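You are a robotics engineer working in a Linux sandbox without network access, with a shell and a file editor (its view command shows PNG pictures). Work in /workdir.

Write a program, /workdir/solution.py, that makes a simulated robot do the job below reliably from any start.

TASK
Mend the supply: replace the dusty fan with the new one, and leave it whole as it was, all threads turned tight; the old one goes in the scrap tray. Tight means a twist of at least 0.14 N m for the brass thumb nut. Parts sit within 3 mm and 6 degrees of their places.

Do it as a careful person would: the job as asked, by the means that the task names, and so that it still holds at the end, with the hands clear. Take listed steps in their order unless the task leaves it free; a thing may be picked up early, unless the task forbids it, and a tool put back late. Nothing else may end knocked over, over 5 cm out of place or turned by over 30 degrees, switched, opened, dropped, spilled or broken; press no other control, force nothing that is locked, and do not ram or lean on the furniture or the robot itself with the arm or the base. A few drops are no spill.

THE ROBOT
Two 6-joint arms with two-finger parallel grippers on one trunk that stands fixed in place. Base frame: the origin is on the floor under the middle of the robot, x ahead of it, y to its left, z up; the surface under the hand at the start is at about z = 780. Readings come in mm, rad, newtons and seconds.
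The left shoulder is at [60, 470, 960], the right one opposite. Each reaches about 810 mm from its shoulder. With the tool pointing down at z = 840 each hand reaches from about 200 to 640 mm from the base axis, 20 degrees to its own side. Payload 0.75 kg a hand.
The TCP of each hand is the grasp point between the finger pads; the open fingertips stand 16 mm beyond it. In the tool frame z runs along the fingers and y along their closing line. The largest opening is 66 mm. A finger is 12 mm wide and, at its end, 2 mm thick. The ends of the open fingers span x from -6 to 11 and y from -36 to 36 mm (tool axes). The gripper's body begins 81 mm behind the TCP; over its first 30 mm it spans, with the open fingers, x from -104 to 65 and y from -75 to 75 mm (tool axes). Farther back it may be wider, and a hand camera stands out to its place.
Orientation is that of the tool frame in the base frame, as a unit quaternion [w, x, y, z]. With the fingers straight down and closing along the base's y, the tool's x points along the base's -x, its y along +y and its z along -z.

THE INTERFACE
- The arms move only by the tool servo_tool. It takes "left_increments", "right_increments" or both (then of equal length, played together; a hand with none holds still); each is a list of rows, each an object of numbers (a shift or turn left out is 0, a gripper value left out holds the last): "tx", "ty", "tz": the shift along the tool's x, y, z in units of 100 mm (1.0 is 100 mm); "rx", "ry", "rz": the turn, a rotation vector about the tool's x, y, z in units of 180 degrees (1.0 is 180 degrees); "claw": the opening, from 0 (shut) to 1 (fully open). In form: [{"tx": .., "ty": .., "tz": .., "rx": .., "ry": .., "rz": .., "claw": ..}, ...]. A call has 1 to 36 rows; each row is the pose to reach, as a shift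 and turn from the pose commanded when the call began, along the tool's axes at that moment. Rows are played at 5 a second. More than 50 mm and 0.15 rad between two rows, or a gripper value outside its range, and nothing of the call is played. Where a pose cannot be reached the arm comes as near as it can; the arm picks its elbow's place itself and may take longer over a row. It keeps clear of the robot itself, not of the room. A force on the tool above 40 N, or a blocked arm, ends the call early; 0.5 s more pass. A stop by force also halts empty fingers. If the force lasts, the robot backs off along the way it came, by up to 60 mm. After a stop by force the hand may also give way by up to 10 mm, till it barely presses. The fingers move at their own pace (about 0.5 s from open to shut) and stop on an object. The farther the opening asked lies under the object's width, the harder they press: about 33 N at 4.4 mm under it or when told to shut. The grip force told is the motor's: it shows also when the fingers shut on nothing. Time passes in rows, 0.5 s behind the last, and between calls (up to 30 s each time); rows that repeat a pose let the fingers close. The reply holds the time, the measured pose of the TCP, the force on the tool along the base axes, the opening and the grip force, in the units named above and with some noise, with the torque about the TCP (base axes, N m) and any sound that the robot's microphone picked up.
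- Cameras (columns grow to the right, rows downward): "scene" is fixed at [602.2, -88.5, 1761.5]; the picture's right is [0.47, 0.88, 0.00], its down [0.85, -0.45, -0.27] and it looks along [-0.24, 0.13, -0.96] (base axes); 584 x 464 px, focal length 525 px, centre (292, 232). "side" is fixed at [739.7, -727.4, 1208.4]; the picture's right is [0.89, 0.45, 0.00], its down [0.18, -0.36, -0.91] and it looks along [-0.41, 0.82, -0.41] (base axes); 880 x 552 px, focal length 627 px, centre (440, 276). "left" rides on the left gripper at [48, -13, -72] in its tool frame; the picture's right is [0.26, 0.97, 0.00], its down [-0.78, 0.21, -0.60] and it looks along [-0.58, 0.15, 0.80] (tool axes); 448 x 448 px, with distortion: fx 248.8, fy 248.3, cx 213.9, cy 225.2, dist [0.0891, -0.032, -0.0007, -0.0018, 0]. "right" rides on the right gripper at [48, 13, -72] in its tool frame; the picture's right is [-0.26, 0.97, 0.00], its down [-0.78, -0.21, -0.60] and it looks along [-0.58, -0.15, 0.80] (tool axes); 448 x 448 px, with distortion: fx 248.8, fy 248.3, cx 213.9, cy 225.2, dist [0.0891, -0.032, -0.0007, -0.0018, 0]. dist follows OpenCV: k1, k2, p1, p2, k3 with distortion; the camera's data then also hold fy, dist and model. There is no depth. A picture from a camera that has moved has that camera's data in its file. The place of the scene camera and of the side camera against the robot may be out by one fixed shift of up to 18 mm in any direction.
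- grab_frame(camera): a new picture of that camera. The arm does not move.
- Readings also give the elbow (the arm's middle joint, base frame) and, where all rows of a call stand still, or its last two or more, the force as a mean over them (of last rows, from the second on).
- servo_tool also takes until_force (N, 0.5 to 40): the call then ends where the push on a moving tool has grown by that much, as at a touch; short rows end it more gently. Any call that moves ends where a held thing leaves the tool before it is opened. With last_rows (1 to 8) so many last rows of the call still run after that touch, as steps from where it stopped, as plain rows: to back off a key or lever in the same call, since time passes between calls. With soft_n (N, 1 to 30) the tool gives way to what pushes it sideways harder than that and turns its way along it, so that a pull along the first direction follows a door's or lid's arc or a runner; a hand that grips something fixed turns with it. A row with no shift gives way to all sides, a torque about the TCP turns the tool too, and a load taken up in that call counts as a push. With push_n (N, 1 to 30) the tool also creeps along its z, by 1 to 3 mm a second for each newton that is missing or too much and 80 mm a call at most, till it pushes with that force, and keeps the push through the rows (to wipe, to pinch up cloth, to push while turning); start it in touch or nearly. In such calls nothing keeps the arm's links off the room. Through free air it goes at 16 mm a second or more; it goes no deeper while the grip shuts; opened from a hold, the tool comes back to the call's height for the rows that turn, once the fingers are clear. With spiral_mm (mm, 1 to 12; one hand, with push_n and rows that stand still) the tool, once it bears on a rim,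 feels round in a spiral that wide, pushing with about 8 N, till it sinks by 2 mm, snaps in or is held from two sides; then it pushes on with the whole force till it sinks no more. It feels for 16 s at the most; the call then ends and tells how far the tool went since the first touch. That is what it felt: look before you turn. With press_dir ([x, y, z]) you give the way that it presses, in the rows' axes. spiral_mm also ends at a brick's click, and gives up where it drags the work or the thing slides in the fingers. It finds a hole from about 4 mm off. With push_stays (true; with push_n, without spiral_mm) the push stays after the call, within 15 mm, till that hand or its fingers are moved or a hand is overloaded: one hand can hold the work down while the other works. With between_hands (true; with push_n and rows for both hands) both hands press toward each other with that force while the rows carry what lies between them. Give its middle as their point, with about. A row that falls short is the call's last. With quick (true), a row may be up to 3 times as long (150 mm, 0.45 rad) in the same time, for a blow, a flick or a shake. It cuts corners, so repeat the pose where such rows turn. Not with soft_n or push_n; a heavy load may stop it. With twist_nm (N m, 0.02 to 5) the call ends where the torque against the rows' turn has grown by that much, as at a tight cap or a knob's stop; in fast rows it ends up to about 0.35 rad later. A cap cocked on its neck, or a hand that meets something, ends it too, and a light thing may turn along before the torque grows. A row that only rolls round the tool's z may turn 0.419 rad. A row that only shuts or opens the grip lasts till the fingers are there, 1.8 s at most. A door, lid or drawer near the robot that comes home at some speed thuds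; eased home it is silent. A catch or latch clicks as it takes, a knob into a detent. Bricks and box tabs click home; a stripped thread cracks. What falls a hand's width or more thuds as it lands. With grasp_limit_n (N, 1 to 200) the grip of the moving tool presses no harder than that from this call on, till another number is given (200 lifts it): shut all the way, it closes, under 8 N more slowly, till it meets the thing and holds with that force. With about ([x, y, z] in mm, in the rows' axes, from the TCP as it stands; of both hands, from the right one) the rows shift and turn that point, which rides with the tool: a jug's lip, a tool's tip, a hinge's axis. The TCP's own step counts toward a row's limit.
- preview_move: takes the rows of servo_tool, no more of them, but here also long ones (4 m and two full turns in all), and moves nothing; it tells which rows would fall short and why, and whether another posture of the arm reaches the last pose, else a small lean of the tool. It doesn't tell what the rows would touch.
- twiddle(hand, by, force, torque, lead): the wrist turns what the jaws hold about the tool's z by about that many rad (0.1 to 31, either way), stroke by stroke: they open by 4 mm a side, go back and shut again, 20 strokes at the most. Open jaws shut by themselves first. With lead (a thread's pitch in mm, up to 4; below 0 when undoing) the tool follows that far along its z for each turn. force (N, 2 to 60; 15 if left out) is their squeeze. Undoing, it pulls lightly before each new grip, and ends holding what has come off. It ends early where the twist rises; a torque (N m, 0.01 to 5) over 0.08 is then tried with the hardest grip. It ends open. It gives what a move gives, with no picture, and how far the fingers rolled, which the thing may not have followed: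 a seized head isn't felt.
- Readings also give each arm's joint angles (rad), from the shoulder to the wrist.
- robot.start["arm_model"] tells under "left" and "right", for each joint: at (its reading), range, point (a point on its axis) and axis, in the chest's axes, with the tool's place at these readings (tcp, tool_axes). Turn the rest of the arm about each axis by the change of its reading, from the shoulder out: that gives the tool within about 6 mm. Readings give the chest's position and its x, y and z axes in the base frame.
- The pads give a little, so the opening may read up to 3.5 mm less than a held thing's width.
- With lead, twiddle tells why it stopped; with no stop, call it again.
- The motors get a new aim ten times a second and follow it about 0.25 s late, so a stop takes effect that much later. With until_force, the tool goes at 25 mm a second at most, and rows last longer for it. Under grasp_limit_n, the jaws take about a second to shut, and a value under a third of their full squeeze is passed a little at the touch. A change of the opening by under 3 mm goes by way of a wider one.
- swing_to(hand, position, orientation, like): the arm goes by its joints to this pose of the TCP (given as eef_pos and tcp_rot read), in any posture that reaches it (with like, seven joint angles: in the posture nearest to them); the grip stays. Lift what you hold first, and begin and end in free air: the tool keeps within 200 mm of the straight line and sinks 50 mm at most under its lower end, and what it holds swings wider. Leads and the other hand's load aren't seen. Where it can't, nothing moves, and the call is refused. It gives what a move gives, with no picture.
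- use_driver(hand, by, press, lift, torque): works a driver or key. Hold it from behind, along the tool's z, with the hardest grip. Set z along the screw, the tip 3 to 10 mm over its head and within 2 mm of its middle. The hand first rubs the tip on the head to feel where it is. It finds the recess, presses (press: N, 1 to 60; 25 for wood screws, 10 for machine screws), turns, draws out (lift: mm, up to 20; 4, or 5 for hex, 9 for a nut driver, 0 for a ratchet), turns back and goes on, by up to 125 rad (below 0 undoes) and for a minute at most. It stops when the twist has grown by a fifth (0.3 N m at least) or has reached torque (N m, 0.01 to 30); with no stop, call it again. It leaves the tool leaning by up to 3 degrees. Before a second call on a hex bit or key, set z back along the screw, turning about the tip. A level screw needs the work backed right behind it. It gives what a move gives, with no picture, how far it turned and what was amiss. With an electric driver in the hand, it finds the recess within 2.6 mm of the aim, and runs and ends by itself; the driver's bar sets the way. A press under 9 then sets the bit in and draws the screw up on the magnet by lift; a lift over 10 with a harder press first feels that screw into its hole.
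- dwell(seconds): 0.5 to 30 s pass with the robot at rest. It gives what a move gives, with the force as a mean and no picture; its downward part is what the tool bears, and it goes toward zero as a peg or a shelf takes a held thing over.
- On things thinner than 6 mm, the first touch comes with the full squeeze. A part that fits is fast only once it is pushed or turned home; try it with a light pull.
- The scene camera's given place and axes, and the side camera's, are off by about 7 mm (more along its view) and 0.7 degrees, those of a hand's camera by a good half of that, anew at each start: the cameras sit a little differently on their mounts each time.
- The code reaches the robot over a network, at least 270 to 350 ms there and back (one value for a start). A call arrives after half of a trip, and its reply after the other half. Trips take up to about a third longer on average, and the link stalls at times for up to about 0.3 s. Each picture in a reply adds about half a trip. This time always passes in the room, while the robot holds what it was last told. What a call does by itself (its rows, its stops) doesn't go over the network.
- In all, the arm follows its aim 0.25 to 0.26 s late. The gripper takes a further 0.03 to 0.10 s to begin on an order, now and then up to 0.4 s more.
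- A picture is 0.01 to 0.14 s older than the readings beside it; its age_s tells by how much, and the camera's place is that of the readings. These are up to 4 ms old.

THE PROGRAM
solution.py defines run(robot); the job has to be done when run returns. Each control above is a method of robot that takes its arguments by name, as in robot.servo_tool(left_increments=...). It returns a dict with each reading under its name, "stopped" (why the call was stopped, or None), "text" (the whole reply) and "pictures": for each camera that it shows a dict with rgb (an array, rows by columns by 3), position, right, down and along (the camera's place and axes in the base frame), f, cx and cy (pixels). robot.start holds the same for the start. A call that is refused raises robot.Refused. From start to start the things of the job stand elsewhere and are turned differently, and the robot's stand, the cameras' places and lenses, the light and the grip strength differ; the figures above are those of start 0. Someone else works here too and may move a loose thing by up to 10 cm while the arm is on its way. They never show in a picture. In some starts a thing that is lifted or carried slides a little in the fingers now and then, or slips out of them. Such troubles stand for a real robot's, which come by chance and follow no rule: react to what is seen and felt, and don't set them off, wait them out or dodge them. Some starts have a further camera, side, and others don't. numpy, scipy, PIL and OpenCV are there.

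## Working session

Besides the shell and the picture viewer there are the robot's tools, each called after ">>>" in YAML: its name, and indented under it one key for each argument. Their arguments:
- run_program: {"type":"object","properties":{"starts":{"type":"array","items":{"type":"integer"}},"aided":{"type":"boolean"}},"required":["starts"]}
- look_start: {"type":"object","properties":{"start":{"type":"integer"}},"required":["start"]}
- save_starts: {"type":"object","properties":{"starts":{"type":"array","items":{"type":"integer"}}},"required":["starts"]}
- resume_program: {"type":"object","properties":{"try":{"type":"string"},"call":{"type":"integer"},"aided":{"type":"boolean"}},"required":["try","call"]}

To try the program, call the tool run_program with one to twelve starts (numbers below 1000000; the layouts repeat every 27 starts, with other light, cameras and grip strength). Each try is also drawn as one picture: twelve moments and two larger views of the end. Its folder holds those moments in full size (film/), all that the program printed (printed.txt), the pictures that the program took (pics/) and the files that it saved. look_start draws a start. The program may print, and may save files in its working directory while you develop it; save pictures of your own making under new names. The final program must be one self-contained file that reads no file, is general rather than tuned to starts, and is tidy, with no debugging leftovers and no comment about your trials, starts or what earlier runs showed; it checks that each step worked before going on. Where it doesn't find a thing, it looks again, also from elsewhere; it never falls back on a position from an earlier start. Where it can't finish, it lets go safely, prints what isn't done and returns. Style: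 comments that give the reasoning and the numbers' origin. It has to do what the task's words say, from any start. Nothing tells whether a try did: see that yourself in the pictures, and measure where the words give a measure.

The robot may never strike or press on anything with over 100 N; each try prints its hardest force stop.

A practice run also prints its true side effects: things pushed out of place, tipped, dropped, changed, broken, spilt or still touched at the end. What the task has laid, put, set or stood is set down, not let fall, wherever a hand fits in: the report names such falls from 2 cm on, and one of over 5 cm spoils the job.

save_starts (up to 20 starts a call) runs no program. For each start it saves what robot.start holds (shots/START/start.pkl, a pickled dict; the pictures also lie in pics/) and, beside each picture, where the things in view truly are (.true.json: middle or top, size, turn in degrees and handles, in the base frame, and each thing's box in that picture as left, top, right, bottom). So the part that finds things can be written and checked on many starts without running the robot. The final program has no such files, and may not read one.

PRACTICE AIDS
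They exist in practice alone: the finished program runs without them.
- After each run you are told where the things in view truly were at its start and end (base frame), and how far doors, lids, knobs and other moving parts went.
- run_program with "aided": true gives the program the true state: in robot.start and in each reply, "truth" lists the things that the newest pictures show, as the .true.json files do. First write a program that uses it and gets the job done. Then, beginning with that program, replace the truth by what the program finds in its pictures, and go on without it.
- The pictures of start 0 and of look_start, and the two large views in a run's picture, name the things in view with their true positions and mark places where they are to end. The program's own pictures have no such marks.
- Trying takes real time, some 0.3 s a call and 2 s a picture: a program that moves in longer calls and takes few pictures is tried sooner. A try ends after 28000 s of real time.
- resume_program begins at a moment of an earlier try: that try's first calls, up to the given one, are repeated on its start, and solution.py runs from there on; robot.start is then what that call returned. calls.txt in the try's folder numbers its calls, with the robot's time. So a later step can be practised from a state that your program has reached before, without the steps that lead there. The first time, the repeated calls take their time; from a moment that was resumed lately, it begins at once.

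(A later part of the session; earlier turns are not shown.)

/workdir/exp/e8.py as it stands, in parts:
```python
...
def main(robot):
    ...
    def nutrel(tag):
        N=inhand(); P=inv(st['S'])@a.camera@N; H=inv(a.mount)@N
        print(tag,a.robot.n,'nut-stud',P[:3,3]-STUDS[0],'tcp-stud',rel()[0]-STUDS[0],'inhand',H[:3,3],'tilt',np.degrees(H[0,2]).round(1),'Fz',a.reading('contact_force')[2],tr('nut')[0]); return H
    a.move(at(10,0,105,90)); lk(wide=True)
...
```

```bash
cd /workdir
for s in 0 8; do echo == $s; grep -h -E "^(LOOSEN|GRIP|lifted|HOVER|   tap|   rolled|   up|SCREW|   turned|\[\()" runs/010_start$s/printed.txt | sed "s/'b nut', //g; s/\.0,/,/g; s/nut-stud//; s/tcp-stud/tcp/" | cut -c1-200; done
```

```text
== 0
LOOSEN 4.0 2.801 [ 0.08 -0.1   0.  ] []
LOOSEN -11.0 2.766 [ 0.05  0.19 -0.12] []
LOOSEN -14.0 2.719 [ 0.12  0.22 -0.13] []
LOOSEN -12.0 2.667 [-0.05  0.25 -0.1 ] []
LOOSEN -13.0 2.618 [-0.09  0.32 -0.07] []
LOOSEN -14.0 2.519 [-0.08  0.31 -0.09] []
LOOSEN -14.0 2.419 [-0.02  0.27 -0.06] []
LOOSEN -11.0 2.316 [ 0.22  0.11 -0.07] []
LOOSEN -8.0 2.213 [ 0.37 -0.15 -0.07] []
GRIP 67  [-0.62  0.48 30.9 ] tcp [-0.53  1.06 50.55] inhand [-0.27 -0.27 19.66] tilt -2.0 Fz 0.4 ([350, -43, 868.0], -58, 1)
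lifted 69  [-0.05  0.85 37.38] tcp [ 0.25  1.27 56.77] inhand [ 0.06 -0.24 19.4 ] tilt -2.7 Fz -4.7 ([350, -43, 875.0], -58, 1)
HOVER (0, 0) 79  [ 0.82 -0.37 38.04] tcp [ 0.75  0.03 57.49] inhand [-0.11 -0.21 19.45] tilt -2.2 Fz -0.4 ([349, -43, 875.0], -58, 1)
   tap1 81  [ 1.08  0.94 35.09] tcp [ 0.83  1.47 54.54] inhand [-0.   -0.22 19.46] tilt -2.7 Fz 2.2 ([349, -44, 872.0], -58, 1)
   tap2 83  [ 0.95  1.06 35.03] tcp [ 0.73  1.69 54.51] inhand [-0.01 -0.24 19.48] tilt -2.7 Fz 4.9 ([349, -44, 872.0], -59, 1)
   rolled 85  [ 0.37  1.76 34.71] tcp [ 0.55  2.22 53.87] inhand [ 0.24 -0.16 19.16] tilt -3.0 Fz 0.0 ([350, -44, 872.0], -59, 1)
   up 87  [ 1.28  2.17 36.44] tcp [ 1.11  2.63 55.72] inhand [ 0.05 -0.18 19.28] tilt -2.5 Fz -3.6 ([350, -45, 873.0], -59, 2)
HOVER (1.5, 0) 97  [ 0.71 -3.46 40.83] tcp [ 0.6  -4.02 60.06] inhand [-0.13 -0.13 19.24] tilt -1.8 Fz -0.9 ([347, -41, 878.0], -58, 2)
   tap1 99  [ 0.39 -3.46 35.23] tcp [ 0.19 -4.16 54.2 ] inhand [ 0.08 -0.05 18.99] tilt -1.9 Fz 1.7 ([347, -41, 872.0], -58, 3)
   tap2 101  [-0.18 -4.06 34.93] tcp [-0.31 -4.96 53.87] inhand [ 0.09 -0.03 18.96] tilt -1.9 Fz 1.8 ([347, -41, 872.0], -58, 3)
   rolled 103  [-0.09 -5.07 34.44] tcp [-0.53 -5.72 53.93] inhand [-0.28 -0.19 19.51] tilt -1.8 Fz 3.2 ([346, -40, 872.0], -59, 2)
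   up 105  [ 0.18 -3.5  36.8 ] tcp [ 0.12 -4.34 55.66] inhand [ 0.09 -0.02 18.89] tilt -1.8 Fz 0.1 ([347, -41, 874.0], -58, 2)
HOVER (0, 1.5) 115  [ 0.37  1.72 37.06] tcp [ 0.38  1.66 56.07] inhand [ 0.09 -0.07 19.  ] tilt -2.0 Fz -3.2 ([350, -44, 874.0], -59, 2)
   tap1 117  [-0.66  1.91 31.91] tcp [-0.53  1.65 50.87] inhand [ 0.29  0.09 18.96] tilt -2.3 Fz -2.1 ([350, -44, 868.0], -58, 0)
   up 119  [-0.68  0.58 38.69] tcp [-0.41  0.07 57.59] inhand [ 0.32  0.11 18.9 ] tilt -2.3 Fz -3.3 ([350, -43, 875.0], -58, 0)
HOVER (-1.5, 0) 127  [-1.74  0.14 37.37] tcp [-1.53 -0.27 56.38] inhand [ 0.16  0.09 19.01] tilt -1.9 Fz -1.2 ([350, -42, 874.0], -58, 1)
   tap1 129  [-0.51  1.1  31.51] tcp [-0.72  0.83 50.8 ] inhand [ 0.14  0.03 19.29] tilt -2.7 Fz -3.7 ([350, -43, 868.0], -58, 0)
   up 131  [-1.71 -0.73 38.55] tcp [-1.5  -1.31 57.54] inhand [ 0.26  0.11 18.99] tilt -2.5 Fz -1.3 ([350, -41, 875.0], -58, 1)
HOVER (2.5, 0) 141  [ 3.41  1.17 37.41] tcp [ 3.74  1.57 56.49] inhand [ 0.24  0.06 19.08] tilt -2.6 Fz 1.3 ([347, -46, 874.0], -59, 2)
   tap1 143  [ 4.71  1.15 35.  ] tcp [ 4.95  1.62 54.32] inhand [ 0.25 -0.07 19.33] tilt -3.3 Fz -1.9 ([346, -47, 872.0], -59, 1)
   tap2 145  [ 4.65  0.96 34.97] tcp [ 4.85  1.41 54.33] inhand [ 0.21 -0.08 19.36] tilt -3.2 Fz 0.2 ([346, -47, 872.0], -59, 1)
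   rolled 147  [ 2.07  1.95 35.28] tcp [ 2.34  2.62 54.45] inhand [ 0.33 -0.04 19.18] tilt -3.3 Fz 0.2 ([348, -45, 872.0], -59, 1)
   up 149  [ 2.91  2.17 35.81] tcp [ 3.08  2.92 55.24] inhand [ 0.11 -0.1  19.45] tilt -3.1 Fz -0.8 ([348, -46, 873.0], -59, 1)
HOVER (0, -2.5) 159  [-1.33 -1.81 38.36] tcp [-0.76 -1.79 57.29] inhand [ 0.29  0.06 18.94] tilt -2.6 Fz -1.0 ([348, -41, 875.0], -58, 1)
   tap1 161  [-0.66 -3.62 35.27] tcp [-0.43 -3.98 54.29] inhand [ 0.23  0.03 19.03] tilt -2.6 Fz -1.1 ([347, -41, 872.0], -58, 1)
   tap2 163  [-1.53 -2.43 35.74] tcp [-1.34 -2.19 54.86] inhand [ 0.15  0.02 19.11] tilt -2.5 Fz 1.0 ([348, -40, 872.0], -58, 1)
   rolled 165  [-2.05 -3.77 35.71] tcp [-1.86 -3.59 54.63] inhand [ 0.08 -0.   18.92] tilt -2.2 Fz 0.0 ([348, -39, 872.0], -59, 1)
   up 167  [-2.03 -3.86 36.85] tcp [-1.85 -3.58 55.99] inhand [-0.03 -0.08 19.15] tilt -2.3 Fz 1.1 ([347, -39, 873.0], -59, 1)
HOVER (0, 0) 177  [-0.89  0.16 38.87] tcp [-0.65 -0.07 57.77] inhand [ 0.24 -0.03 18.9 ] tilt -2.7 Fz 0.8 ([350, -43, 876.0], -59, 1)
   tap1 179  [-0.33  0.37 31.39] tcp [-0.25 -0.08 50.48] inhand [ 0.32  0.01 19.09] tilt -3.0 Fz -0.9 ([349, -43, 868.0], -59, 0)
SCREW 0 True 5.58 [-0.18  0.24 -0.02] None []
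   turned 181  [-0.42 -0.37 30.48] tcp [-0.34 -0.83 48.51] inhand [ 0.38  0.06 18.03] tilt -3.0 Fz 5.9 ([350, -43, 867.0], -21, 0)
[('upply', [368, -54, 822.0], -134, 0), ([350, -43, 867.0], -21, 0), ([350, -100, 864.0], -134, 0)]
SCREW 1 True 5.6 [0.1  0.07 0.03] None []
   turned 187  [-0.63 -0.71 29.86] tcp [ 0.24 -0.5  47.05] inhand [ 1.02  0.03 17.19] tilt -3.3 Fz 2.9 ([350, -43, 867.0], 26, 0)
[('upply', [368, -54, 822.0], -134, 0), ([350, -43, 867.0], 26, 0), ([350, -100, 864.0], -134, 0)]
SCREW 2 True 5.56 [-0.13  0.35  0.02] None []
   turned 197  [-0.66 -0.4  29.56] tcp [-0.33 -0.96 46.4 ] inhand [ 0.45  0.12 16.84] tilt -2.5 Fz 5.1 ([350, -43, 866.0], 64, 0)
[('upply', [367, -54, 822.0], -135, 0), ([350, -43, 866.0], 64, 0), ([350, -100, 864.0], -134, 0)]
SCREW 3 True 5.58 [0.28 0.1  0.02] None []
   turned 209  [-0.42 -0.31 28.65] tcp [-0.13 -0.81 46.74] inhand [ 0.35  0.03 18.1 ] tilt -1.9 Fz 1.0 ([350, -43, 866.0], 105, 0)
[('upply', [367, -54, 822.0], -135, 0), ([350, -43, 866.0], 105, 0), ([350, -100, 864.0], -135, 0)]
SCREW 4 True 5.6 [-0.1  -0.06  0.05] None []
   turned 217  [-0.5  -0.4  28.32] tcp [-0.72 -0.75 48.77] inhand [-0.31 -0.02 20.45] tilt -1.4 Fz 1.6 ([349, -43, 865.0], 147, 0)
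[('upply', [367, -54, 822.0], -135, 0), ([349, -43, 865.0], 147, 0), ([350, -100, 864.0], -135, 0)]
SCREW 5 True 5.59 [ 0.12 -0.27  0.03] None []
   turned 227  [-0.31 -0.52 27.6 ] tcp [-0.19 -0.73 46.78] inhand [ 0.14 -0.03 19.18] tilt -1.1 Fz 0.9 ([349, -43, 864.0], -172, 0)
[('upply', [367, -54, 822.0], -135, 0), ([349, -43, 864.0], -172, 0), ([350, -100, 864.0], -135, 0)]
SCREW 6 True 5.58 [ 0.3  -0.1   0.17] None []
   turned 233  [-0.62 -0.42 27.42] tcp [-3.85 -2.66 46.27] inhand [-4.02  0.07 18.83] tilt -0.3 Fz -0.8 ([349, -43, 864.0], -97, 0)
[('upply', [367, -54, 822.0], -134, 0), ([349, -43, 864.0], -97, 0), ([349, -100, 864.0], -134, 0)]
SCREW 7 False 1.67 [ 0.23 -0.12 -0.03] stopped in row 8 (right hand): the held thing left the tool; the commanded pose is now the measured one ['stopped in row 8 (right hand): the held thing left the 
   turned 237  [ 4.02 11.52 21.86] tcp [ 4.31 15.08 39.62] inhand [-3.86  0.75 17.68] tilt -1.4 Fz -1.3 ([347, -34, 864.0], -106, 0)
[('upply', [351, -47, 822.0], -130, 0), ([332, -38, 864.0], -96, 0), ([337, -94, 864.0], -130, 0)]
[('upply', [350, -51, 822.0], -127, 0), ([331, -43, 864.0], -93, 0), ([339, -99, 864.0], -127, 0)]
== 8
LOOSEN -5.0 2.819 [ 0.06  0.15 -0.03] []
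LOOSEN -16.0 2.78 [ 0.22  0.01 -0.11] []
LOOSEN -12.0 2.726 [ 0.2  -0.03 -0.06] []
LOOSEN -10.0 2.674 [ 0.07  0.22 -0.09] []
LOOSEN -11.0 2.625 [ 0.06  0.2  -0.06] []
LOOSEN -10.0 2.524 [ 0.2   0.11 -0.08] []
LOOSEN -10.0 2.424 [ 0.11  0.12 -0.06] []
LOOSEN -7.0 2.321 [-0.12  0.21 -0.04] []
LOOSEN -8.0 2.222 [-0.08  0.6  -0.05] []
GRIP 73  [-8.01  4.38 34.2 ] tcp [-7.65  4.08 51.19] inhand [ 0. -0. 17.] tilt -0.0 Fz 0.6 ([443, -61, 865.0], -145, 0)
lifted 75  [-6.47  7.16 49.84] tcp [-8.7   3.86 67.62] inhand [ 0.12  3.75 17.83] tilt -0.0 Fz -5.5 ([443, -61, 865.0], -145, 0)
HOVER (0, 0) 79  [-0.31  1.3  34.94] tcp [-0.19  0.41 54.37] inhand [ 0.62  0.72 19.42] tilt 11.7 Fz 0.2 ([443, -61, 865.0], -145, 0)
   tap1 81  [-0.08  1.11 34.15] tcp [ 0.36  0.25 53.23] inhand [ 0.99  0.47 19.08] tilt 12.4 Fz -2.4 ([443, -61, 865.0], -145, 0)
   tap2 83  [-0.33  1.14 33.54] tcp [-0.08  0.55 51.92] inhand [ 0.61  0.38 18.38] tilt 8.4 Fz 0.5 ([443, -61, 865.0], -145, 0)
   rolled 85  [-0.91  3.85 36.06] tcp [ 1.36  2.78 51.61] inhand [ 2.38 -0.71 15.55] tilt -1.8 Fz 2.8 ([443, -61, 865.0], -146, 0)
   up 87  [-0.86  2.95 37.52] tcp [ 0.43  2.22 54.48] inhand [ 1.35 -0.27 16.96] tilt 6.3 Fz 0.0 ([443, -61, 865.0], -146, 0)
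HOVER (1.5, 0) 95  [ 0.29 -0.28 38.1 ] tcp [ 1.18 -0.95 55.39] inhand [ 1.26 -0.08 17.28] tilt 4.5 Fz -2.7 ([443, -61, 865.0], -146, 0)
   tap1 97  [-0.13  0.7  32.93] tcp [ 0.09 -0.09 51.85] inhand [ 0.85  0.47 18.91] tilt 10.4 Fz 2.0 ([443, -61, 865.0], -146, 0)
   tap2 99  [ 0.04  0.8  33.15] tcp [ 0.82 -0.17 51.83] inhand [ 1.43  0.29 18.66] tilt 11.7 Fz 1.0 ([443, -61, 865.0], -146, 0)
   rolled 101  [ 0.   -0.03 31.22] tcp [-1.03 -1.49 51.94] inhand [ 0.47  1.88 20.7 ] tilt 10.7 Fz 0.0 ([443, -61, 865.0], -121, 0)
   up 103  [-0.25  1.27 34.96] tcp [ 0.45  0.3  53.65] inhand [ 1.15  0.33 18.69] tilt 11.9 Fz 2.8 ([443, -61, 865.0], -121, 0)
HOVER (0, 1.5) 113  [-0.48  2.19 35.1 ] tcp [ 0.84  1.02 52.72] inhand [ 1.79  0.06 17.62] tilt 5.8 Fz -0.2 ([443, -61, 865.0], -121, 0)
   tap1 115  [-0.4   2.37 34.15] tcp [ 0.42  1.05 52.52] inhand [ 1.55  0.47 18.36] tilt 3.4 Fz 1.8 ([443, -61, 865.0], -121, 0)
   tap2 117  [-0.38  1.63 34.45] tcp [ 0.83  0.75 51.79] inhand [ 1.55 -0.12 17.33] tilt 7.4 Fz -0.1 ([443, -61, 865.0], -121, 0)
   rolled 119  [-0.25  0.4  32.28] tcp [-0.67 -0.59 51.96] inhand [ 0.55  1.11 19.67] tilt 9.3 Fz -1.2 ([443, -61, 865.0], -99, 0)
   up 121  [-0.43  1.07 34.59] tcp [-0.73 -0.49 54.86] inhand [ 0.85  1.47 20.27] tilt 11.2 Fz 1.2 ([443, -61, 865.0], -99, 0)
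HOVER (-1.5, 0) 123  [-0.57  1.57 35.5 ] tcp [-0.79  0.73 54.95] inhand [ 0.31  0.88 19.45] tilt 10.4 Fz -1.2 ([443, -61, 865.0], -99, 0)
   tap1 125  [-2.21  1.86 34.04] tcp [-1.24  1.08 51.9 ] inhand [ 1.2  -0.02 17.86] tilt -0.0 Fz 2.4 ([443, -61, 865.0], -99, 0)
   tap2 127  [-2.37  1.94 33.99] tcp [-1.39  1.14 51.85] inhand [ 1.2  -0.02 17.86] tilt -0.0 Fz 1.0 ([443, -61, 865.0], -99, 0)
   rolled 129  [-2.66  2.49 34.13] tcp [-2.63  1.43 51.77] inhand [ 0.63  0.93 17.64] tilt -0.0 Fz 4.9 ([443, -61, 865.0], -95, 0)
   up 131  [-1.1   1.52 34.49] tcp [-1.7   1.31 53.42] inhand [-0.48  0.75 18.91] tilt 5.9 Fz -1.4 ([443, -61, 865.0], -95, 0)
HOVER (2.5, 0) 133  [ 0.11 -0.52 36.87] tcp [ 1.64 -1.99 54.45] inhand [ 2.43  0.08 17.54] tilt 1.2 Fz -3.9 ([443, -61, 865.0], -95, 0)
   tap1 135  [ 0.05 -1.24 35.62] tcp [ 1.1  -1.94 52.47] inhand [ 1.47 -0.21 16.83] tilt -0.4 Fz 3.2 ([443, -61, 865.0], -95, 0)
   tap2 137  [ 0.18 -0.94 35.3 ] tcp [ 1.14 -1.44 52.16] inhand [ 1.34 -0.18 16.84] tilt -0.9 Fz 3.3 ([443, -61, 865.0], -95, 0)
   rolled 139  [-0.06 -0.96 34.89] tcp [ 0.89 -1.81 52.12] inhand [ 1.54 -0.03 17.21] tilt -3.3 Fz 3.7 ([443, -61, 865.0], -80, 0)
   up 141  [-0.57  0.21 38.06] tcp [ 0.44 -1.78 56.84] inhand [ 2.2   0.73 18.77] tilt -3.0 Fz 1.3 ([443, -61, 865.0], -80, 0)
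HOVER (0, -2.5) 151  [-0.4  0.6 33.1] tcp [-1.23 -1.3  53.97] inhand [ 0.81  2.02 20.85] tilt 10.0 Fz 0.4 ([443, -61, 865.0], -80, 0)
   tap1 153  [-0.19  0.6  32.32] tcp [-0.39 -1.57 52.76] inhand [ 1.61  1.82 20.41] tilt 8.5 Fz -2.6 ([443, -61, 865.0], -80, 0)
   tap2 155  [-0.25  0.07 31.58] tcp [-1.16 -1.25 52.  ] inhand [ 0.41  1.64 20.42] tilt 8.4 Fz 0.6 ([443, -61, 865.0], -80, 0)
   rolled 157  [-0.26  0.41 31.85] tcp [-0.93 -0.76 51.89] inhand [ 0.44  1.44 20.03] tilt 7.5 Fz 1.6 ([443, -61, 865.0], -80, 0)
   up 159  [-0.67  1.44 35.84] tcp [-1.31 -0.57 56.76] inhand [ 0.83  2.01 20.92] tilt 10.9 Fz -0.2 ([443, -61, 865.0], -80, 0)
HOVER (0, 0) 165  [-0.61  1.55 36.  ] tcp [-0.48  0.19 55.66] inhand [ 0.97  0.98 19.67] tilt 10.7 Fz -1.8 ([443, -61, 865.0], -80, 0)
   tap1 167  [-0.46  1.   33.17] tcp [-0.17 -0.01 51.94] inhand [ 1.03  0.62 18.76] tilt 7.1 Fz -0.3 ([443, -61, 865.0], -80, 0)
   tap2 169  [-0.57  0.98 33.08] tcp [-0.84  0.44 51.86] inhand [ 0.2   0.67 18.77] tilt 6.1 Fz 2.7 ([443, -61, 865.0], -80, 0)
   rolled 171  [-1.51 -0.41 31.63] tcp [-2.35 -1.62 51.97] inhand [ 0.38  1.69 20.32] tilt 6.8 Fz 0.2 ([443, -61, 865.0], -82, 0)
SCREW 0 True 5.78 [-0.05  0.18  0.05] None []
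   turned 173  [ 1.73  1.32 38.62] tcp [ 3.38  3.3  51.18] inhand [ 1.21 -2.   12.62] tilt 6.5 Fz 11.1 ([443, -61, 865.0], 50, 0)
[('upply', [463, -58, 822.0], -97, 0), ([443, -61, 865.0], 53, 0), ([478, -105, 864.0], -96, 0)]
SCREW 1 True 5.58 [ 0.16 -0.15  0.01] None []
   turned 177  [-0.19  0.2  26.95] tcp [-1.12 -2.08 51.11] inhand [-0.11  3.03 24.09] tilt -2.3 Fz 1.8 ([443, -61, 865.0], -41, 0)
[('upply', [463, -58, 822.0], -97, 0), ([443, -61, 865.0], -41, 0), ([478, -105, 864.0], -96, 0)]
SCREW 2 True 5.58 [-0.25  0.17  0.05] None []
   turned 183  [-0.06  0.28 26.35] tcp [ 0.25 -1.8  46.05] inhand [ 1.27  2.67 19.59] tilt -2.4 Fz 4.6 ([443, -62, 864.0], -5, 0)
[('upply', [463, -59, 822.0], -96, 0), ([443, -62, 864.0], -6, 0), ([478, -106, 864.0], -96, 0)]
SCREW 3 False 2.16 [-0.11  0.23 -0.01] stopped in row 10 (right hand): the held thing left the tool; the commanded pose is now the measured one ['stopped in row 10 (right hand): the held thing left th
   turned 191  [ 2.82  5.15 18.77] tcp [-0.21  3.46 36.15] inhand [ 3.68 -1.46 17.28] tilt 3.5 Fz 1.4 ([445, -55, 864.0], -82, 0)
[('upply', [453, -54, 823.0], -93, 0), ([433, -58, 864.0], -77, 0), ([471, -100, 864.0], -93, 0)]
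SCREW 4 True 5.55 [ 0.01 -0.01  0.01] None []
   turned 205  [ -3.46 -10.91  32.82] tcp [ -8.54 -11.    50.25] inhand [-4.83  1.81 17.41] tilt 2.6 Fz 6.6 ([433, -58, 864.0], -86, 0)
[('upply', [448, -54, 822.0], -89, 0), ([428, -60, 864.0], -43, 0), ([469, -99, 864.0], -89, 0)]
SCREW 5 False 2.58 [-0.02  0.12  0.03] stopped in row 11 (right hand): the held thing left the tool; the commanded pose is now the measured one ['stopped in row 11 (right hand): the held thing left th
   turned 211  [-0.66 -6.44 21.16] tcp [ 2.   -8.35 38.56] inhand [-3.    1.08 17.41] tilt -15.2 Fz -0.2 ([433, -49, 864.0], -92, 0)
[('upply', [439, -41, 822.0], -81, 0), ([420, -49, 864.0], -81, 0), ([466, -82, 864.0], -81, 0)]
[('upply', [439, -42, 822.0], -80, 0), ([420, -50, 864.0], -79, 0), ([467, -83, 864.0], -80, 0)]
```

```bash
cd /workdir && for s in 2 6; do echo == $s; grep -h -E "^(LOOSEN|GRIP|lifted|HOVER|   tap|   rolled|SCREW [01]|   turned)" runs/010_start$s/printed.txt | sed "s/'b nut', //g; s/\.0,/,/g; s/nut-stud//; s/tcp-stud/tcp/; s/  */ /g" | cut -c1-150 | head -42; done; sed -n 1,60p runs/010_start8/printed.txt | grep -E "^     d|look" | cut -c1-100 | sed -n 8,48p
```

```text
== 2
LOOSEN -4.0 -2.78 [-0.13 0.15 0.07] []
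LOOSEN 8.0 -2.742 [-0.1 0.4 -0.07] []
LOOSEN 4.0 -2.688 [ 0.13 0.39 -0.05] []
LOOSEN 8.0 -2.642 [ 0.3 0.06 -0.15] []
LOOSEN 15.0 -2.599 [ 0.37 0.14 -0.11] []
LOOSEN 7.0 -2.491 [-0.06 -0.17 -0.05] []
LOOSEN 9.0 -2.393 [-0.07 -0.21 -0.04] []
LOOSEN 16.0 -2.299 [-0.08 -0.2 -0.08] []
LOOSEN 9.0 -2.192 [ 0.02 -0.03 -0.08] []
GRIP 47 [ 0.42 -0.06 31.12] tcp [ 0.72 0.49 49.99] inhand [-0.79 0.32 18.86] tilt -3.5 Fz 0.3 ([420, 146, 868.0], -35, 1)
lifted 49 [-0.18 -1.95 38.91] tcp [ 0.5 -0.94 58.12] inhand [-1.18 0.31 19.21] tilt -3.0 Fz -5.2 ([418, 147, 876.0], -35, 0)
HOVER (0, 0) 59 [-1.67 -1.89 36.72] tcp [-0.78 -0.55 56.11] inhand [-1.42 0.35 19.4 ] tilt -1.8 Fz -1.8 ([419, 148, 874.0], -35, 1)
 tap1 61 [-1.6 -2.16 34.34] tcp [-0.54 -0.74 53.77] inhand [-1.48 0.24 19.45] tilt -2.5 Fz 5.3 ([419, 148, 872.0], -35, 1)
 tap2 63 [-1.38 -1.76 34.45] tcp [-0.34 -0.48 53.76] inhand [-1.4 0.21 19.33] tilt -2.5 Fz 4.6 ([419, 148, 872.0], -35, 1)
 rolled 65 [ 0.29 -1.08 30.4 ] tcp [ 2.29 1.44 49.99] inhand [-2.89 0.28 19.64] tilt -3.3 Fz -3.9 ([417, 147, 868.0], -56, 0)
HOVER (1.5, 0) 77 [-1.95 -2.81 37.08] tcp [-0.62 -0.85 56.34] inhand [-2.64 0.2 19.22] tilt -3.1 Fz -1.3 ([416, 150, 875.0], -55, 2)
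 tap1 79 [-2.94 -4.09 34.83] tcp [-1.55 -2. 53.88] inhand [-2.52 0.18 19.04] tilt -2.8 Fz -2.3 ([415, 152, 872.0], -55, 1)
 tap2 81 [-2.79 -3.41 34.58] tcp [-1.29 -1.19 53.8 ] inhand [-2.71 0.16 19.21] tilt -2.7 Fz 1.1 ([415, 151, 872.0], -54, 1)
 rolled 83 [-3. -2.5 34.6] tcp [-1.6 -0.33 53.85] inhand [-2.67 0.21 19.23] tilt -3.2 Fz -1.6 ([416, 151, 872.0], -55, 1)
HOVER (0, 1.5) 95 [-0.58 -2.55 37.67] tcp [ 0.56 -1.01 56.37] inhand [-2.19 0.13 18.66] tilt -3.8 Fz -1.9 ([415, 149, 875.0], -55, 1)
 tap1 97 [-0.79 -2.94 34.72] tcp [ 0.58 -0.95 53.77] inhand [-2.51 0.15 19.04] tilt -3.7 Fz 2.6 ([415, 150, 872.0], -55, 1)
 tap2 99 [-0.42 -2.41 34.54] tcp [ 0.99 -0.29 53.78] inhand [-2.7 0.22 19.22] tilt -3.4 Fz 4.0 ([416, 149, 872.0], -55, 1)
 rolled 101 [ 0.24 -1.57 33.95] tcp [ 1.61 0.52 53.25] inhand [-2.77 0.23 19.26] tilt -3.4 Fz 1.0 ([416, 148, 871.0], -55, 2)
HOVER (-1.5, 0) 109 [-0.71 -1.04 36.03] tcp [ 1.01 1.26 55.26] inhand [-2.77 0.15 19.25] tilt -3.5 Fz -0.5 ([417, 149, 873.0], -55, 0)
 tap1 111 [ 0.39 -0.82 34.2 ] tcp [ 1.86 1.21 53.02] inhand [-2.36 0.14 18.85] tilt -3.9 Fz -1.1 ([417, 148, 871.0], -54, 0)
 tap2 113 [ 0.71 -0.51 32.3 ] tcp [ 2.19 1.52 51.09] inhand [-2.33 0.13 18.81] tilt -3.9 Fz -2.3 ([417, 147, 869.0], -54, 0)
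 rolled 115 [ 0.73 -0.55 31.15] tcp [ 2.39 1.82 49.7 ] inhand [-2.68 0.12 18.57] tilt -3.7 Fz -0.9 ([416, 148, 868.0], -54, 0)
HOVER (2.5, 0) 127 [-3.93 -2.98 38.34] tcp [-2.39 -0.77 57.11] inhand [-2.96 0.22 18.73] tilt -2.8 Fz 0.3 ([416, 153, 875.0], -54, 2)
 tap1 129 [-5.57 -5.54 32.28] tcp [-3.96 -3.1 50.88] inhand [-2.76 0.14 18.62] tilt -3.7 Fz -2.7 ([413, 155, 869.0], -54, 0)
 tap2 131 [-5.28 -4.49 31.85] tcp [-3.49 -1.79 50.73] inhand [-3.09 0.19 18.91] tilt -2.8 Fz -0.4 ([415, 155, 869.0], -54, 0)
HOVER (0, -2.5) 139 [-3.87 -1.18 37.88] tcp [-1.94 1.41 56.96] inhand [-3.23 0.14 19.07] tilt -2.7 Fz -2.7 ([417, 152, 875.0], -54, 1)
 tap1 141 [-4.63 -1.02 35.17] tcp [-2.79 1.56 53.89] inhand [-2.93 0.19 18.75] tilt -3.5 Fz -1.5 ([418, 153, 872.0], -54, 0)
 tap2 143 [-4.46 -0.56 35.44] tcp [-2.29 2.37 54.55] inhand [-3.44 0.16 19.14] tilt -1.9 Fz -0.5 ([418, 152, 873.0], -54, 0)
 rolled 145 [-5.86 0.48 32.2 ] tcp [-3.91 3.13 50.9 ] inhand [-2.97 0.13 18.76] tilt -3.4 Fz -2.7 ([419, 154, 869.0], -54, 1)
HOVER (0, 0) 157 [-2.26 -3.25 36.86] tcp [-0.23 -0.38 55.92] inhand [-3.22 0.21 19.11] tilt -3.8 Fz -1.6 ([415, 151, 874.0], -54, 0)
 tap1 159 [-2.75 -3.52 34.34] tcp [-0.6 -0.22 53.57] inhand [-3.58 0.34 19.3 ] tilt -2.4 Fz 4.2 ([415, 151, 872.0], -55, 0)
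 tap2 161 [-2.75 -3.12 34.22] tcp [-0.57 -0.11 53.51] inhand [-3.45 0.17 19.33] tilt -3.6 Fz 6.0 ([415, 151, 872.0], -54, 0)
 rolled 163 [-3.4 -3.56 34.61] tcp [-1.25 -0.55 53.6 ] inhand [-3.31 0.18 19.06] tilt -3.4 Fz 0.3 ([415, 152, 872.0], -55, 1)
SCREW 0 True -5.62 [-0.05 -0.26 -0.05] None []
 turned 165 [-2.82 -2.37 35.09] tcp [-2.76 1.39 53.62] inhand [-3.38 0.15 18.61] tilt -3.8 Fz 2.6 ([415, 151, 872.0], -16, 1)
SCREW 1 True -5.58 [-0.13 -0.2 0.03] None []
 turned 171 [ 1.93 4.9 33.27] tcp [-0.63 -0.05 49.37] inhand [ 5.18 2.37 16.05] tilt 1.1 Fz -0.6 ([404, 176, 837.0], 66, 180)
== 6
LOOSEN -1.0 -2.838 [-0.16 -0.31 0. ] []
LOOSEN 5.0 -2.794 [-0.29 -0.15 -0.06] []
LOOSEN 10.0 -2.749 [-0.34 -0.13 -0.06] []
LOOSEN 4.0 -2.693 [-0.37 -0.13 -0.07] []
LOOSEN 9.0 -2.648 [-0.1 -0.4 -0.11] []
LOOSEN 11.0 -2.55 [ 0.19 0.21 -0.07] []
LOOSEN 13.0 -2.452 [-0.16 -0.32 -0.12] []
LOOSEN 10.0 -2.349 [ 0.21 0.22 -0.03] []
LOOSEN 7.0 -2.246 [-0.37 -0.17 -0.04] []
GRIP 56 [-0.4 0.9 30.95] tcp [-0.68 1.93 52.24] inhand [ 0.22 0.12 21.31] tilt -0.8 Fz 0.3 ([365, 83, 868.0], 6, 1)
lifted 58 [-1.87 1.25 40.54] tcp [-1.76 2.46 62.12] inhand [-0.03 0.2 21.62] tilt -0.2 Fz -6.7 ([365, 84, 878.0], 6, 2)
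HOVER (0, 0) 66 [-0.11 -0.19 37.05] tcp [-0.44 -0.22 58.5 ] inhand [ 0.15 0.1 21.46] tilt -0.6 Fz -1.1 ([364, 82, 874.0], 5, 2)
 tap1 68 [-0.23 0.71 31.25] tcp [-0.83 0.55 52.16] inhand [ 0.61 -0.03 20.91] tilt -2.3 Fz -4.5 ([365, 83, 868.0], 6, 0)
HOVER (1.5, 0) 80 [-1.56 -0.55 38.39] tcp [-2.25 -0.65 59.31] inhand [ 0.71 -0.04 20.92] tilt -3.6 Fz -2.3 ([363, 84, 875.0], 5, 0)
 tap1 82 [-2.11 -1.06 35.18] tcp [-2.42 -0.95 56.2 ] inhand [ 0.44 0.03 21.01] tilt -2.0 Fz -0.8 ([362, 84, 872.0], 5, 0)
 tap2 84 [-1.75 -1.79 34.83] tcp [-1.87 -1.65 56.15] inhand [ 0.27 0.16 21.32] tilt -1.8 Fz -1.2 ([362, 84, 872.0], 5, 0)
 rolled 86 [-0.41 -2.28 34.92] tcp [-0.71 -2.31 56.11] inhand [ 0.38 0.04 21.19] tilt -1.9 Fz 0.4 ([362, 82, 872.0], 5, 0)
HOVER (0, 1.5) 90 [ 0.5 -1.71 36.27] tcp [ 0. -1.75 57.53] inhand [ 0.4 0.09 21.26] tilt -2.3 Fz -0.5 ([362, 81, 873.0], 6, 1)
 tap1 92 [ 0.48 -1.89 34.74] tcp [-0. -1.98 55.95] inhand [ 0.43 0.07 21.21] tilt -2.5 Fz 0.8 ([362, 82, 872.0], 6, 1)
 tap2 94 [ 0.58 -1.84 34.79] tcp [ 0.07 -1.97 55.94] inhand [ 0.45 0.03 21.15] tilt -2.4 Fz 2.2 ([362, 81, 872.0], 6, 1)
 rolled 96 [ 0.71 -2.86 34.8 ] tcp [ 0.26 -2.98 56.03] inhand [ 0.42 0.04 21.23] tilt -2.6 Fz -1.2 ([362, 81, 872.0], 6, 0)
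HOVER (-1.5, 0) 104 [ 1.79 -0.23 38.13] tcp [ 1.56 -0.1 59.34] inhand [ 0.31 0.07 21.21] tilt -1.7 Fz -2.4 ([365, 81, 875.0], 5, 0)
 tap1 106 [ 2.55 -0.14 34.91] tcp [ 2.22 -0.13 55.9 ] inhand [ 0.39 -0.01 20.99] tilt -1.5 Fz 3.9 ([365, 80, 872.0], 5, 0)
 tap2 108 [ 2.13 -0.57 34.67] tcp [ 1.82 -0.69 55.72] inhand [ 0.37 0.01 21.04] tilt -1.6 Fz -0.5 ([365, 80, 872.0], 5, 0)
 rolled 110 [ 2.34 -1.93 34.74] tcp [ 2.12 -1.98 55.86] inhand [ 0.31 0.04 21.12] tilt -1.5 Fz -0.5 ([363, 79, 872.0], 5, 0)
HOVER (2.5, 0) 118 [-2.06 -0.27 37.36] tcp [-2.33 -0.18 58.6 ] inhand [ 0.24 0.13 21.24] tilt -1.6 Fz 0.2 ([363, 84, 875.0], 5, 0)
 tap1 120 [-1.84 0.33 35.11] tcp [-2.32 0.38 56.04] inhand [ 0.4 -0.07 20.94] tilt -1.4 Fz 2.9 ([363, 84, 872.0], 6, 0)
 tap2 122 [-1.81 0.38 35.31] tcp [-2.38 0.38 56.1 ] inhand [ 0.52 -0.13 20.79] tilt -1.5 Fz -1.2 ([363, 84, 872.0], 6, 0)
 rolled 124 [-1.55 0.8 34.75] tcp [-1.99 0.82 55.71] inhand [ 0.39 -0.04 20.96] tilt -1.5 Fz -0.5 ([364, 84, 872.0], 6, 0)
HOVER (0, -2.5) 136 [ 1.38 0.94 39.28] tcp [ 0.75 0.99 60.25] inhand [ 0.47 0.01 20.98] tilt -2.3 Fz -2.4 ([365, 82, 876.0], 5, 1)
 tap1 138 [-0.3 1.03 31.22] tcp [-0.74 1.18 52.05] inhand [ 0.59 -0.01 20.82] tilt -2.5 Fz -2.1 ([365, 83, 868.0], 5, 0)
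HOVER (0, 0) 146 [ 0.59 -0.06 37.08] tcp [ 0.12 0.26 58.1 ] inhand [ 0.48 0.06 21.02] tilt -2.6 Fz -1.8 ([364, 82, 874.0], 5, 0)
 tap1 148 [ 0.66 -0.2 35.13] tcp [ 0.23 0.13 56.09] inhand [ 0.5 0.04 20.96] tilt -2.4 Fz 2.8 ([364, 82, 872.0], 5, 0)
 tap2 150 [ 0.88 -0.67 34.86] tcp [ 0.6 -0.44 55.89] inhand [ 0.46 0.07 21.03] tilt -2.4 Fz -2.0 ([364, 81, 872.0], 5, 0)
 rolled 152 [ 1.63 -1.14 34.87] tcp [ 1.31 -1.01 55.88] inhand [ 0.43 0. 21. ] tilt -2.3 Fz -0.5 ([364, 81, 872.0], 5, 0)
SCREW 0 True -5.62 [-0.08 -0.12 -0.01] None []
 turned 154 [ 3.27 -3.19 35.17] tcp [ 3.07 -3.76 56.07] inhand [ 0.46 0.08 20.9 ] tilt -2.3 Fz 4.3 ([363, 80, 872.0], 43, 1)
SCREW 1 True -5.58 [ 0.14 0.01 -0.01] None []
 turned 162 [-1.23 -0.34 23.44] tcp [-0.72 -2.14 46.5 ] inhand [ 0.61 -1.53 23.08] tilt -2.7 Fz 1.4 ([327, 59, 787.0], -86, 0)
 turned 170 [-1.87 0.59 23.81] tcp [-1.08 -1.28 46.69] inhand [ 0.39 -1.76 22.9 ] tilt -3.1 Fz 1.3 ([327, 59, 787.0], -86, 0)
 turned 176 [ 0.19 1.14 26.61] tcp [-0.66 0.14 46.84] inhand [ 1. -0.11 20.25] tilt 9.4 Fz 1.7 ([327, 59, 787.0], -86, 0)
 turned 180 [-2.69 0.4 22.15] tcp [-0.22 0.32 43.58] inhand [-2.12 -1.4 21.43] tilt -2.2 Fz 2.6 ([327, 59, 787.0], -86, 0)
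  look 14 1.92 [ 0.63 -0.85 -0.76] err [-5.75 -7.81  0.8 ]
     d 3 [ 1.21  4.5   4.25  1.78 -0.22 -0.88] [  8. -25.   5.   2.  -4.   2.]
  look 16 2.0 [ 0.46  0.13 -0.12] err [-6.13 -6.75  1.08]
     d 4 [ 1.03  3.25  4.33 -0.71 -0.48  0.22] [  4. -20.  -9.   3.   2.   3.]
  look 18 1.91 [-1.48  0.01  0.15] err [-5.71 -7.42  1.37]
     d 5 [-0.42  2.53  3.51  1.5  -0.64  0.41] [  7. -23. -14.   3.  -1.  -5.]
  look 30 0.73 [6.68 0.45 2.88] err [-8.21 -9.02 -1.84]
     d 0 [ 6.43 -1.31  5.41  2.63  2.73  0.77] [  1. -21. -11.   1.   4.   3.]
  look 32 3.42 [-1.96  8.22 10.72] err [-10.55  -3.18  -1.44]
     d 1 [-3.25  3.62  3.95 -5.69 -1.29 10.66] [ -5. -24. -13.   3.  -2.  -2.]
  look 34 3.69 [-1.08  1.17  0.48] err [-9.41 -3.08 -1.61]
     d 2 [ 0.97 -0.24 -2.59  0.2  -0.48  0.67] [ -1. -22. -11.   0.  -1.  -2.]
  look 36 3.68 [-0.23 -0.1  -0.04] err [-9.62 -3.09 -1.56]
     d 3 [-0.34 -0.73  0.32  0.08 -0.36  0.14] [ -3. -22.  -9.   0.   2.  -6.]
  look 39 1.54 [ 3.13  0.17 -1.01] err [-9.44 -2.61 -2.3 ]
     d 0 [ 25.31 -17.89   0.14  -0.57  -0.75   7.35] [-22.   1.  -1.  -7.   4.  14.]
  look 41 3.7 [-0.4   2.84  0.1 ] err [-9.52 -2.86 -1.2 ]
     d 1 [ -3.84   5.23 -13.78  -0.3   -1.08   0.47] [  6.  -6.   5.  -2. -15.  -0.]
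  look 43 3.67 [ 0.96  0.3  -0.13] err [-9.42 -3.1  -1.64]
     d 2 [ 0.28  0.16 -2.28  0.28  0.6  -0.43] [  3. -17.   8.   1.  -9.  -0.]
  look 45 3.68 [-0.09 -0.25 -0.06] err [-9.11 -3.09 -1.53]
     d 3 [ 1.21  1.03 -0.29  0.49  0.39 -0.07] [  3. -11.  -0.   1.  -6.   1.]
  look 47 3.6 [-0.18 -0.07  0.  ] err [-9.07 -3.05 -1.47]
     d 4 [ 0.72  0.66 -0.83  0.39  0.42 -0.07] [  3. -14.  -0.   1. -12.   1.]
  look 50 3.59 [-0.67 -0.31  0.34] err [-9.46 -2.82 -1.67]
     d 0 [ 6.61 -5.64  0.96 -0.08  0.21  9.88] [ 5. -0. -1.  6.  4. -2.]
  look 52 3.68 [0.18 0.68 0.04] err [-9.25 -3.05 -1.58]
     d 1 [-0.13  0.63  0.15 -0.06  0.35  0.31] [  1. -14.   0.   6. -10.  -8.]
  look 55 3.59 [-0.12 -0.46 -0.17] err [-9.59 -2.87 -1.63]
     d 0 [ 6.62 -5.49 -0.01 -0.49 -0.17  9.85] [ 5.  1.  2.  1. -1.  2.]
  look 57 3.68 [-0.17  0.77  0.12] err [-9.54 -3.09 -1.47]
     d 1 [-0.99 -0.86 -0.96  0.01 -0.34  0.19] [ -1. -14.  -0.  -0.   2.  -6.]
  look 59 3.68 [-0.21  0.22  0.02] err [-9.54 -2.98 -1.34]
     d 2 [-1.21 -0.74 -1.46 -0.11 -0.47  0.21] [ -1. -12.  -0.  -0.   3.  -8.]
  look 61 3.69 [ 0.61 -0.18 -0.11] err [-9.37 -3.17 -1.52]
     d 3 [-0.15 -0.09  0.37  0.39 -0.5  -0.38] [ -1. -17.   1.   2.   0.  -0.]
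  look 64 3.52 [-0.53  0.17 -0.15] err [-9.51 -2.72 -1.31]
     d 0 [ 0.28 -0.18 -1.49 -0.05 -0.65 10.  ] [-1. -8. -2.  2.  0. -2.]
  look 67 3.84 [ 0.39 -0.12  0.12] err [-9.78 -2.76 -1.54]
     d 0 [-0.18 -0.43 -3.42 -0.33 -0.22  9.95] [ -1. -11.   1.  -0.   0.   4.]
  look 69 3.61 [ 0.    0.57 -0.13] err [-9.54 -2.94 -1.46]
```

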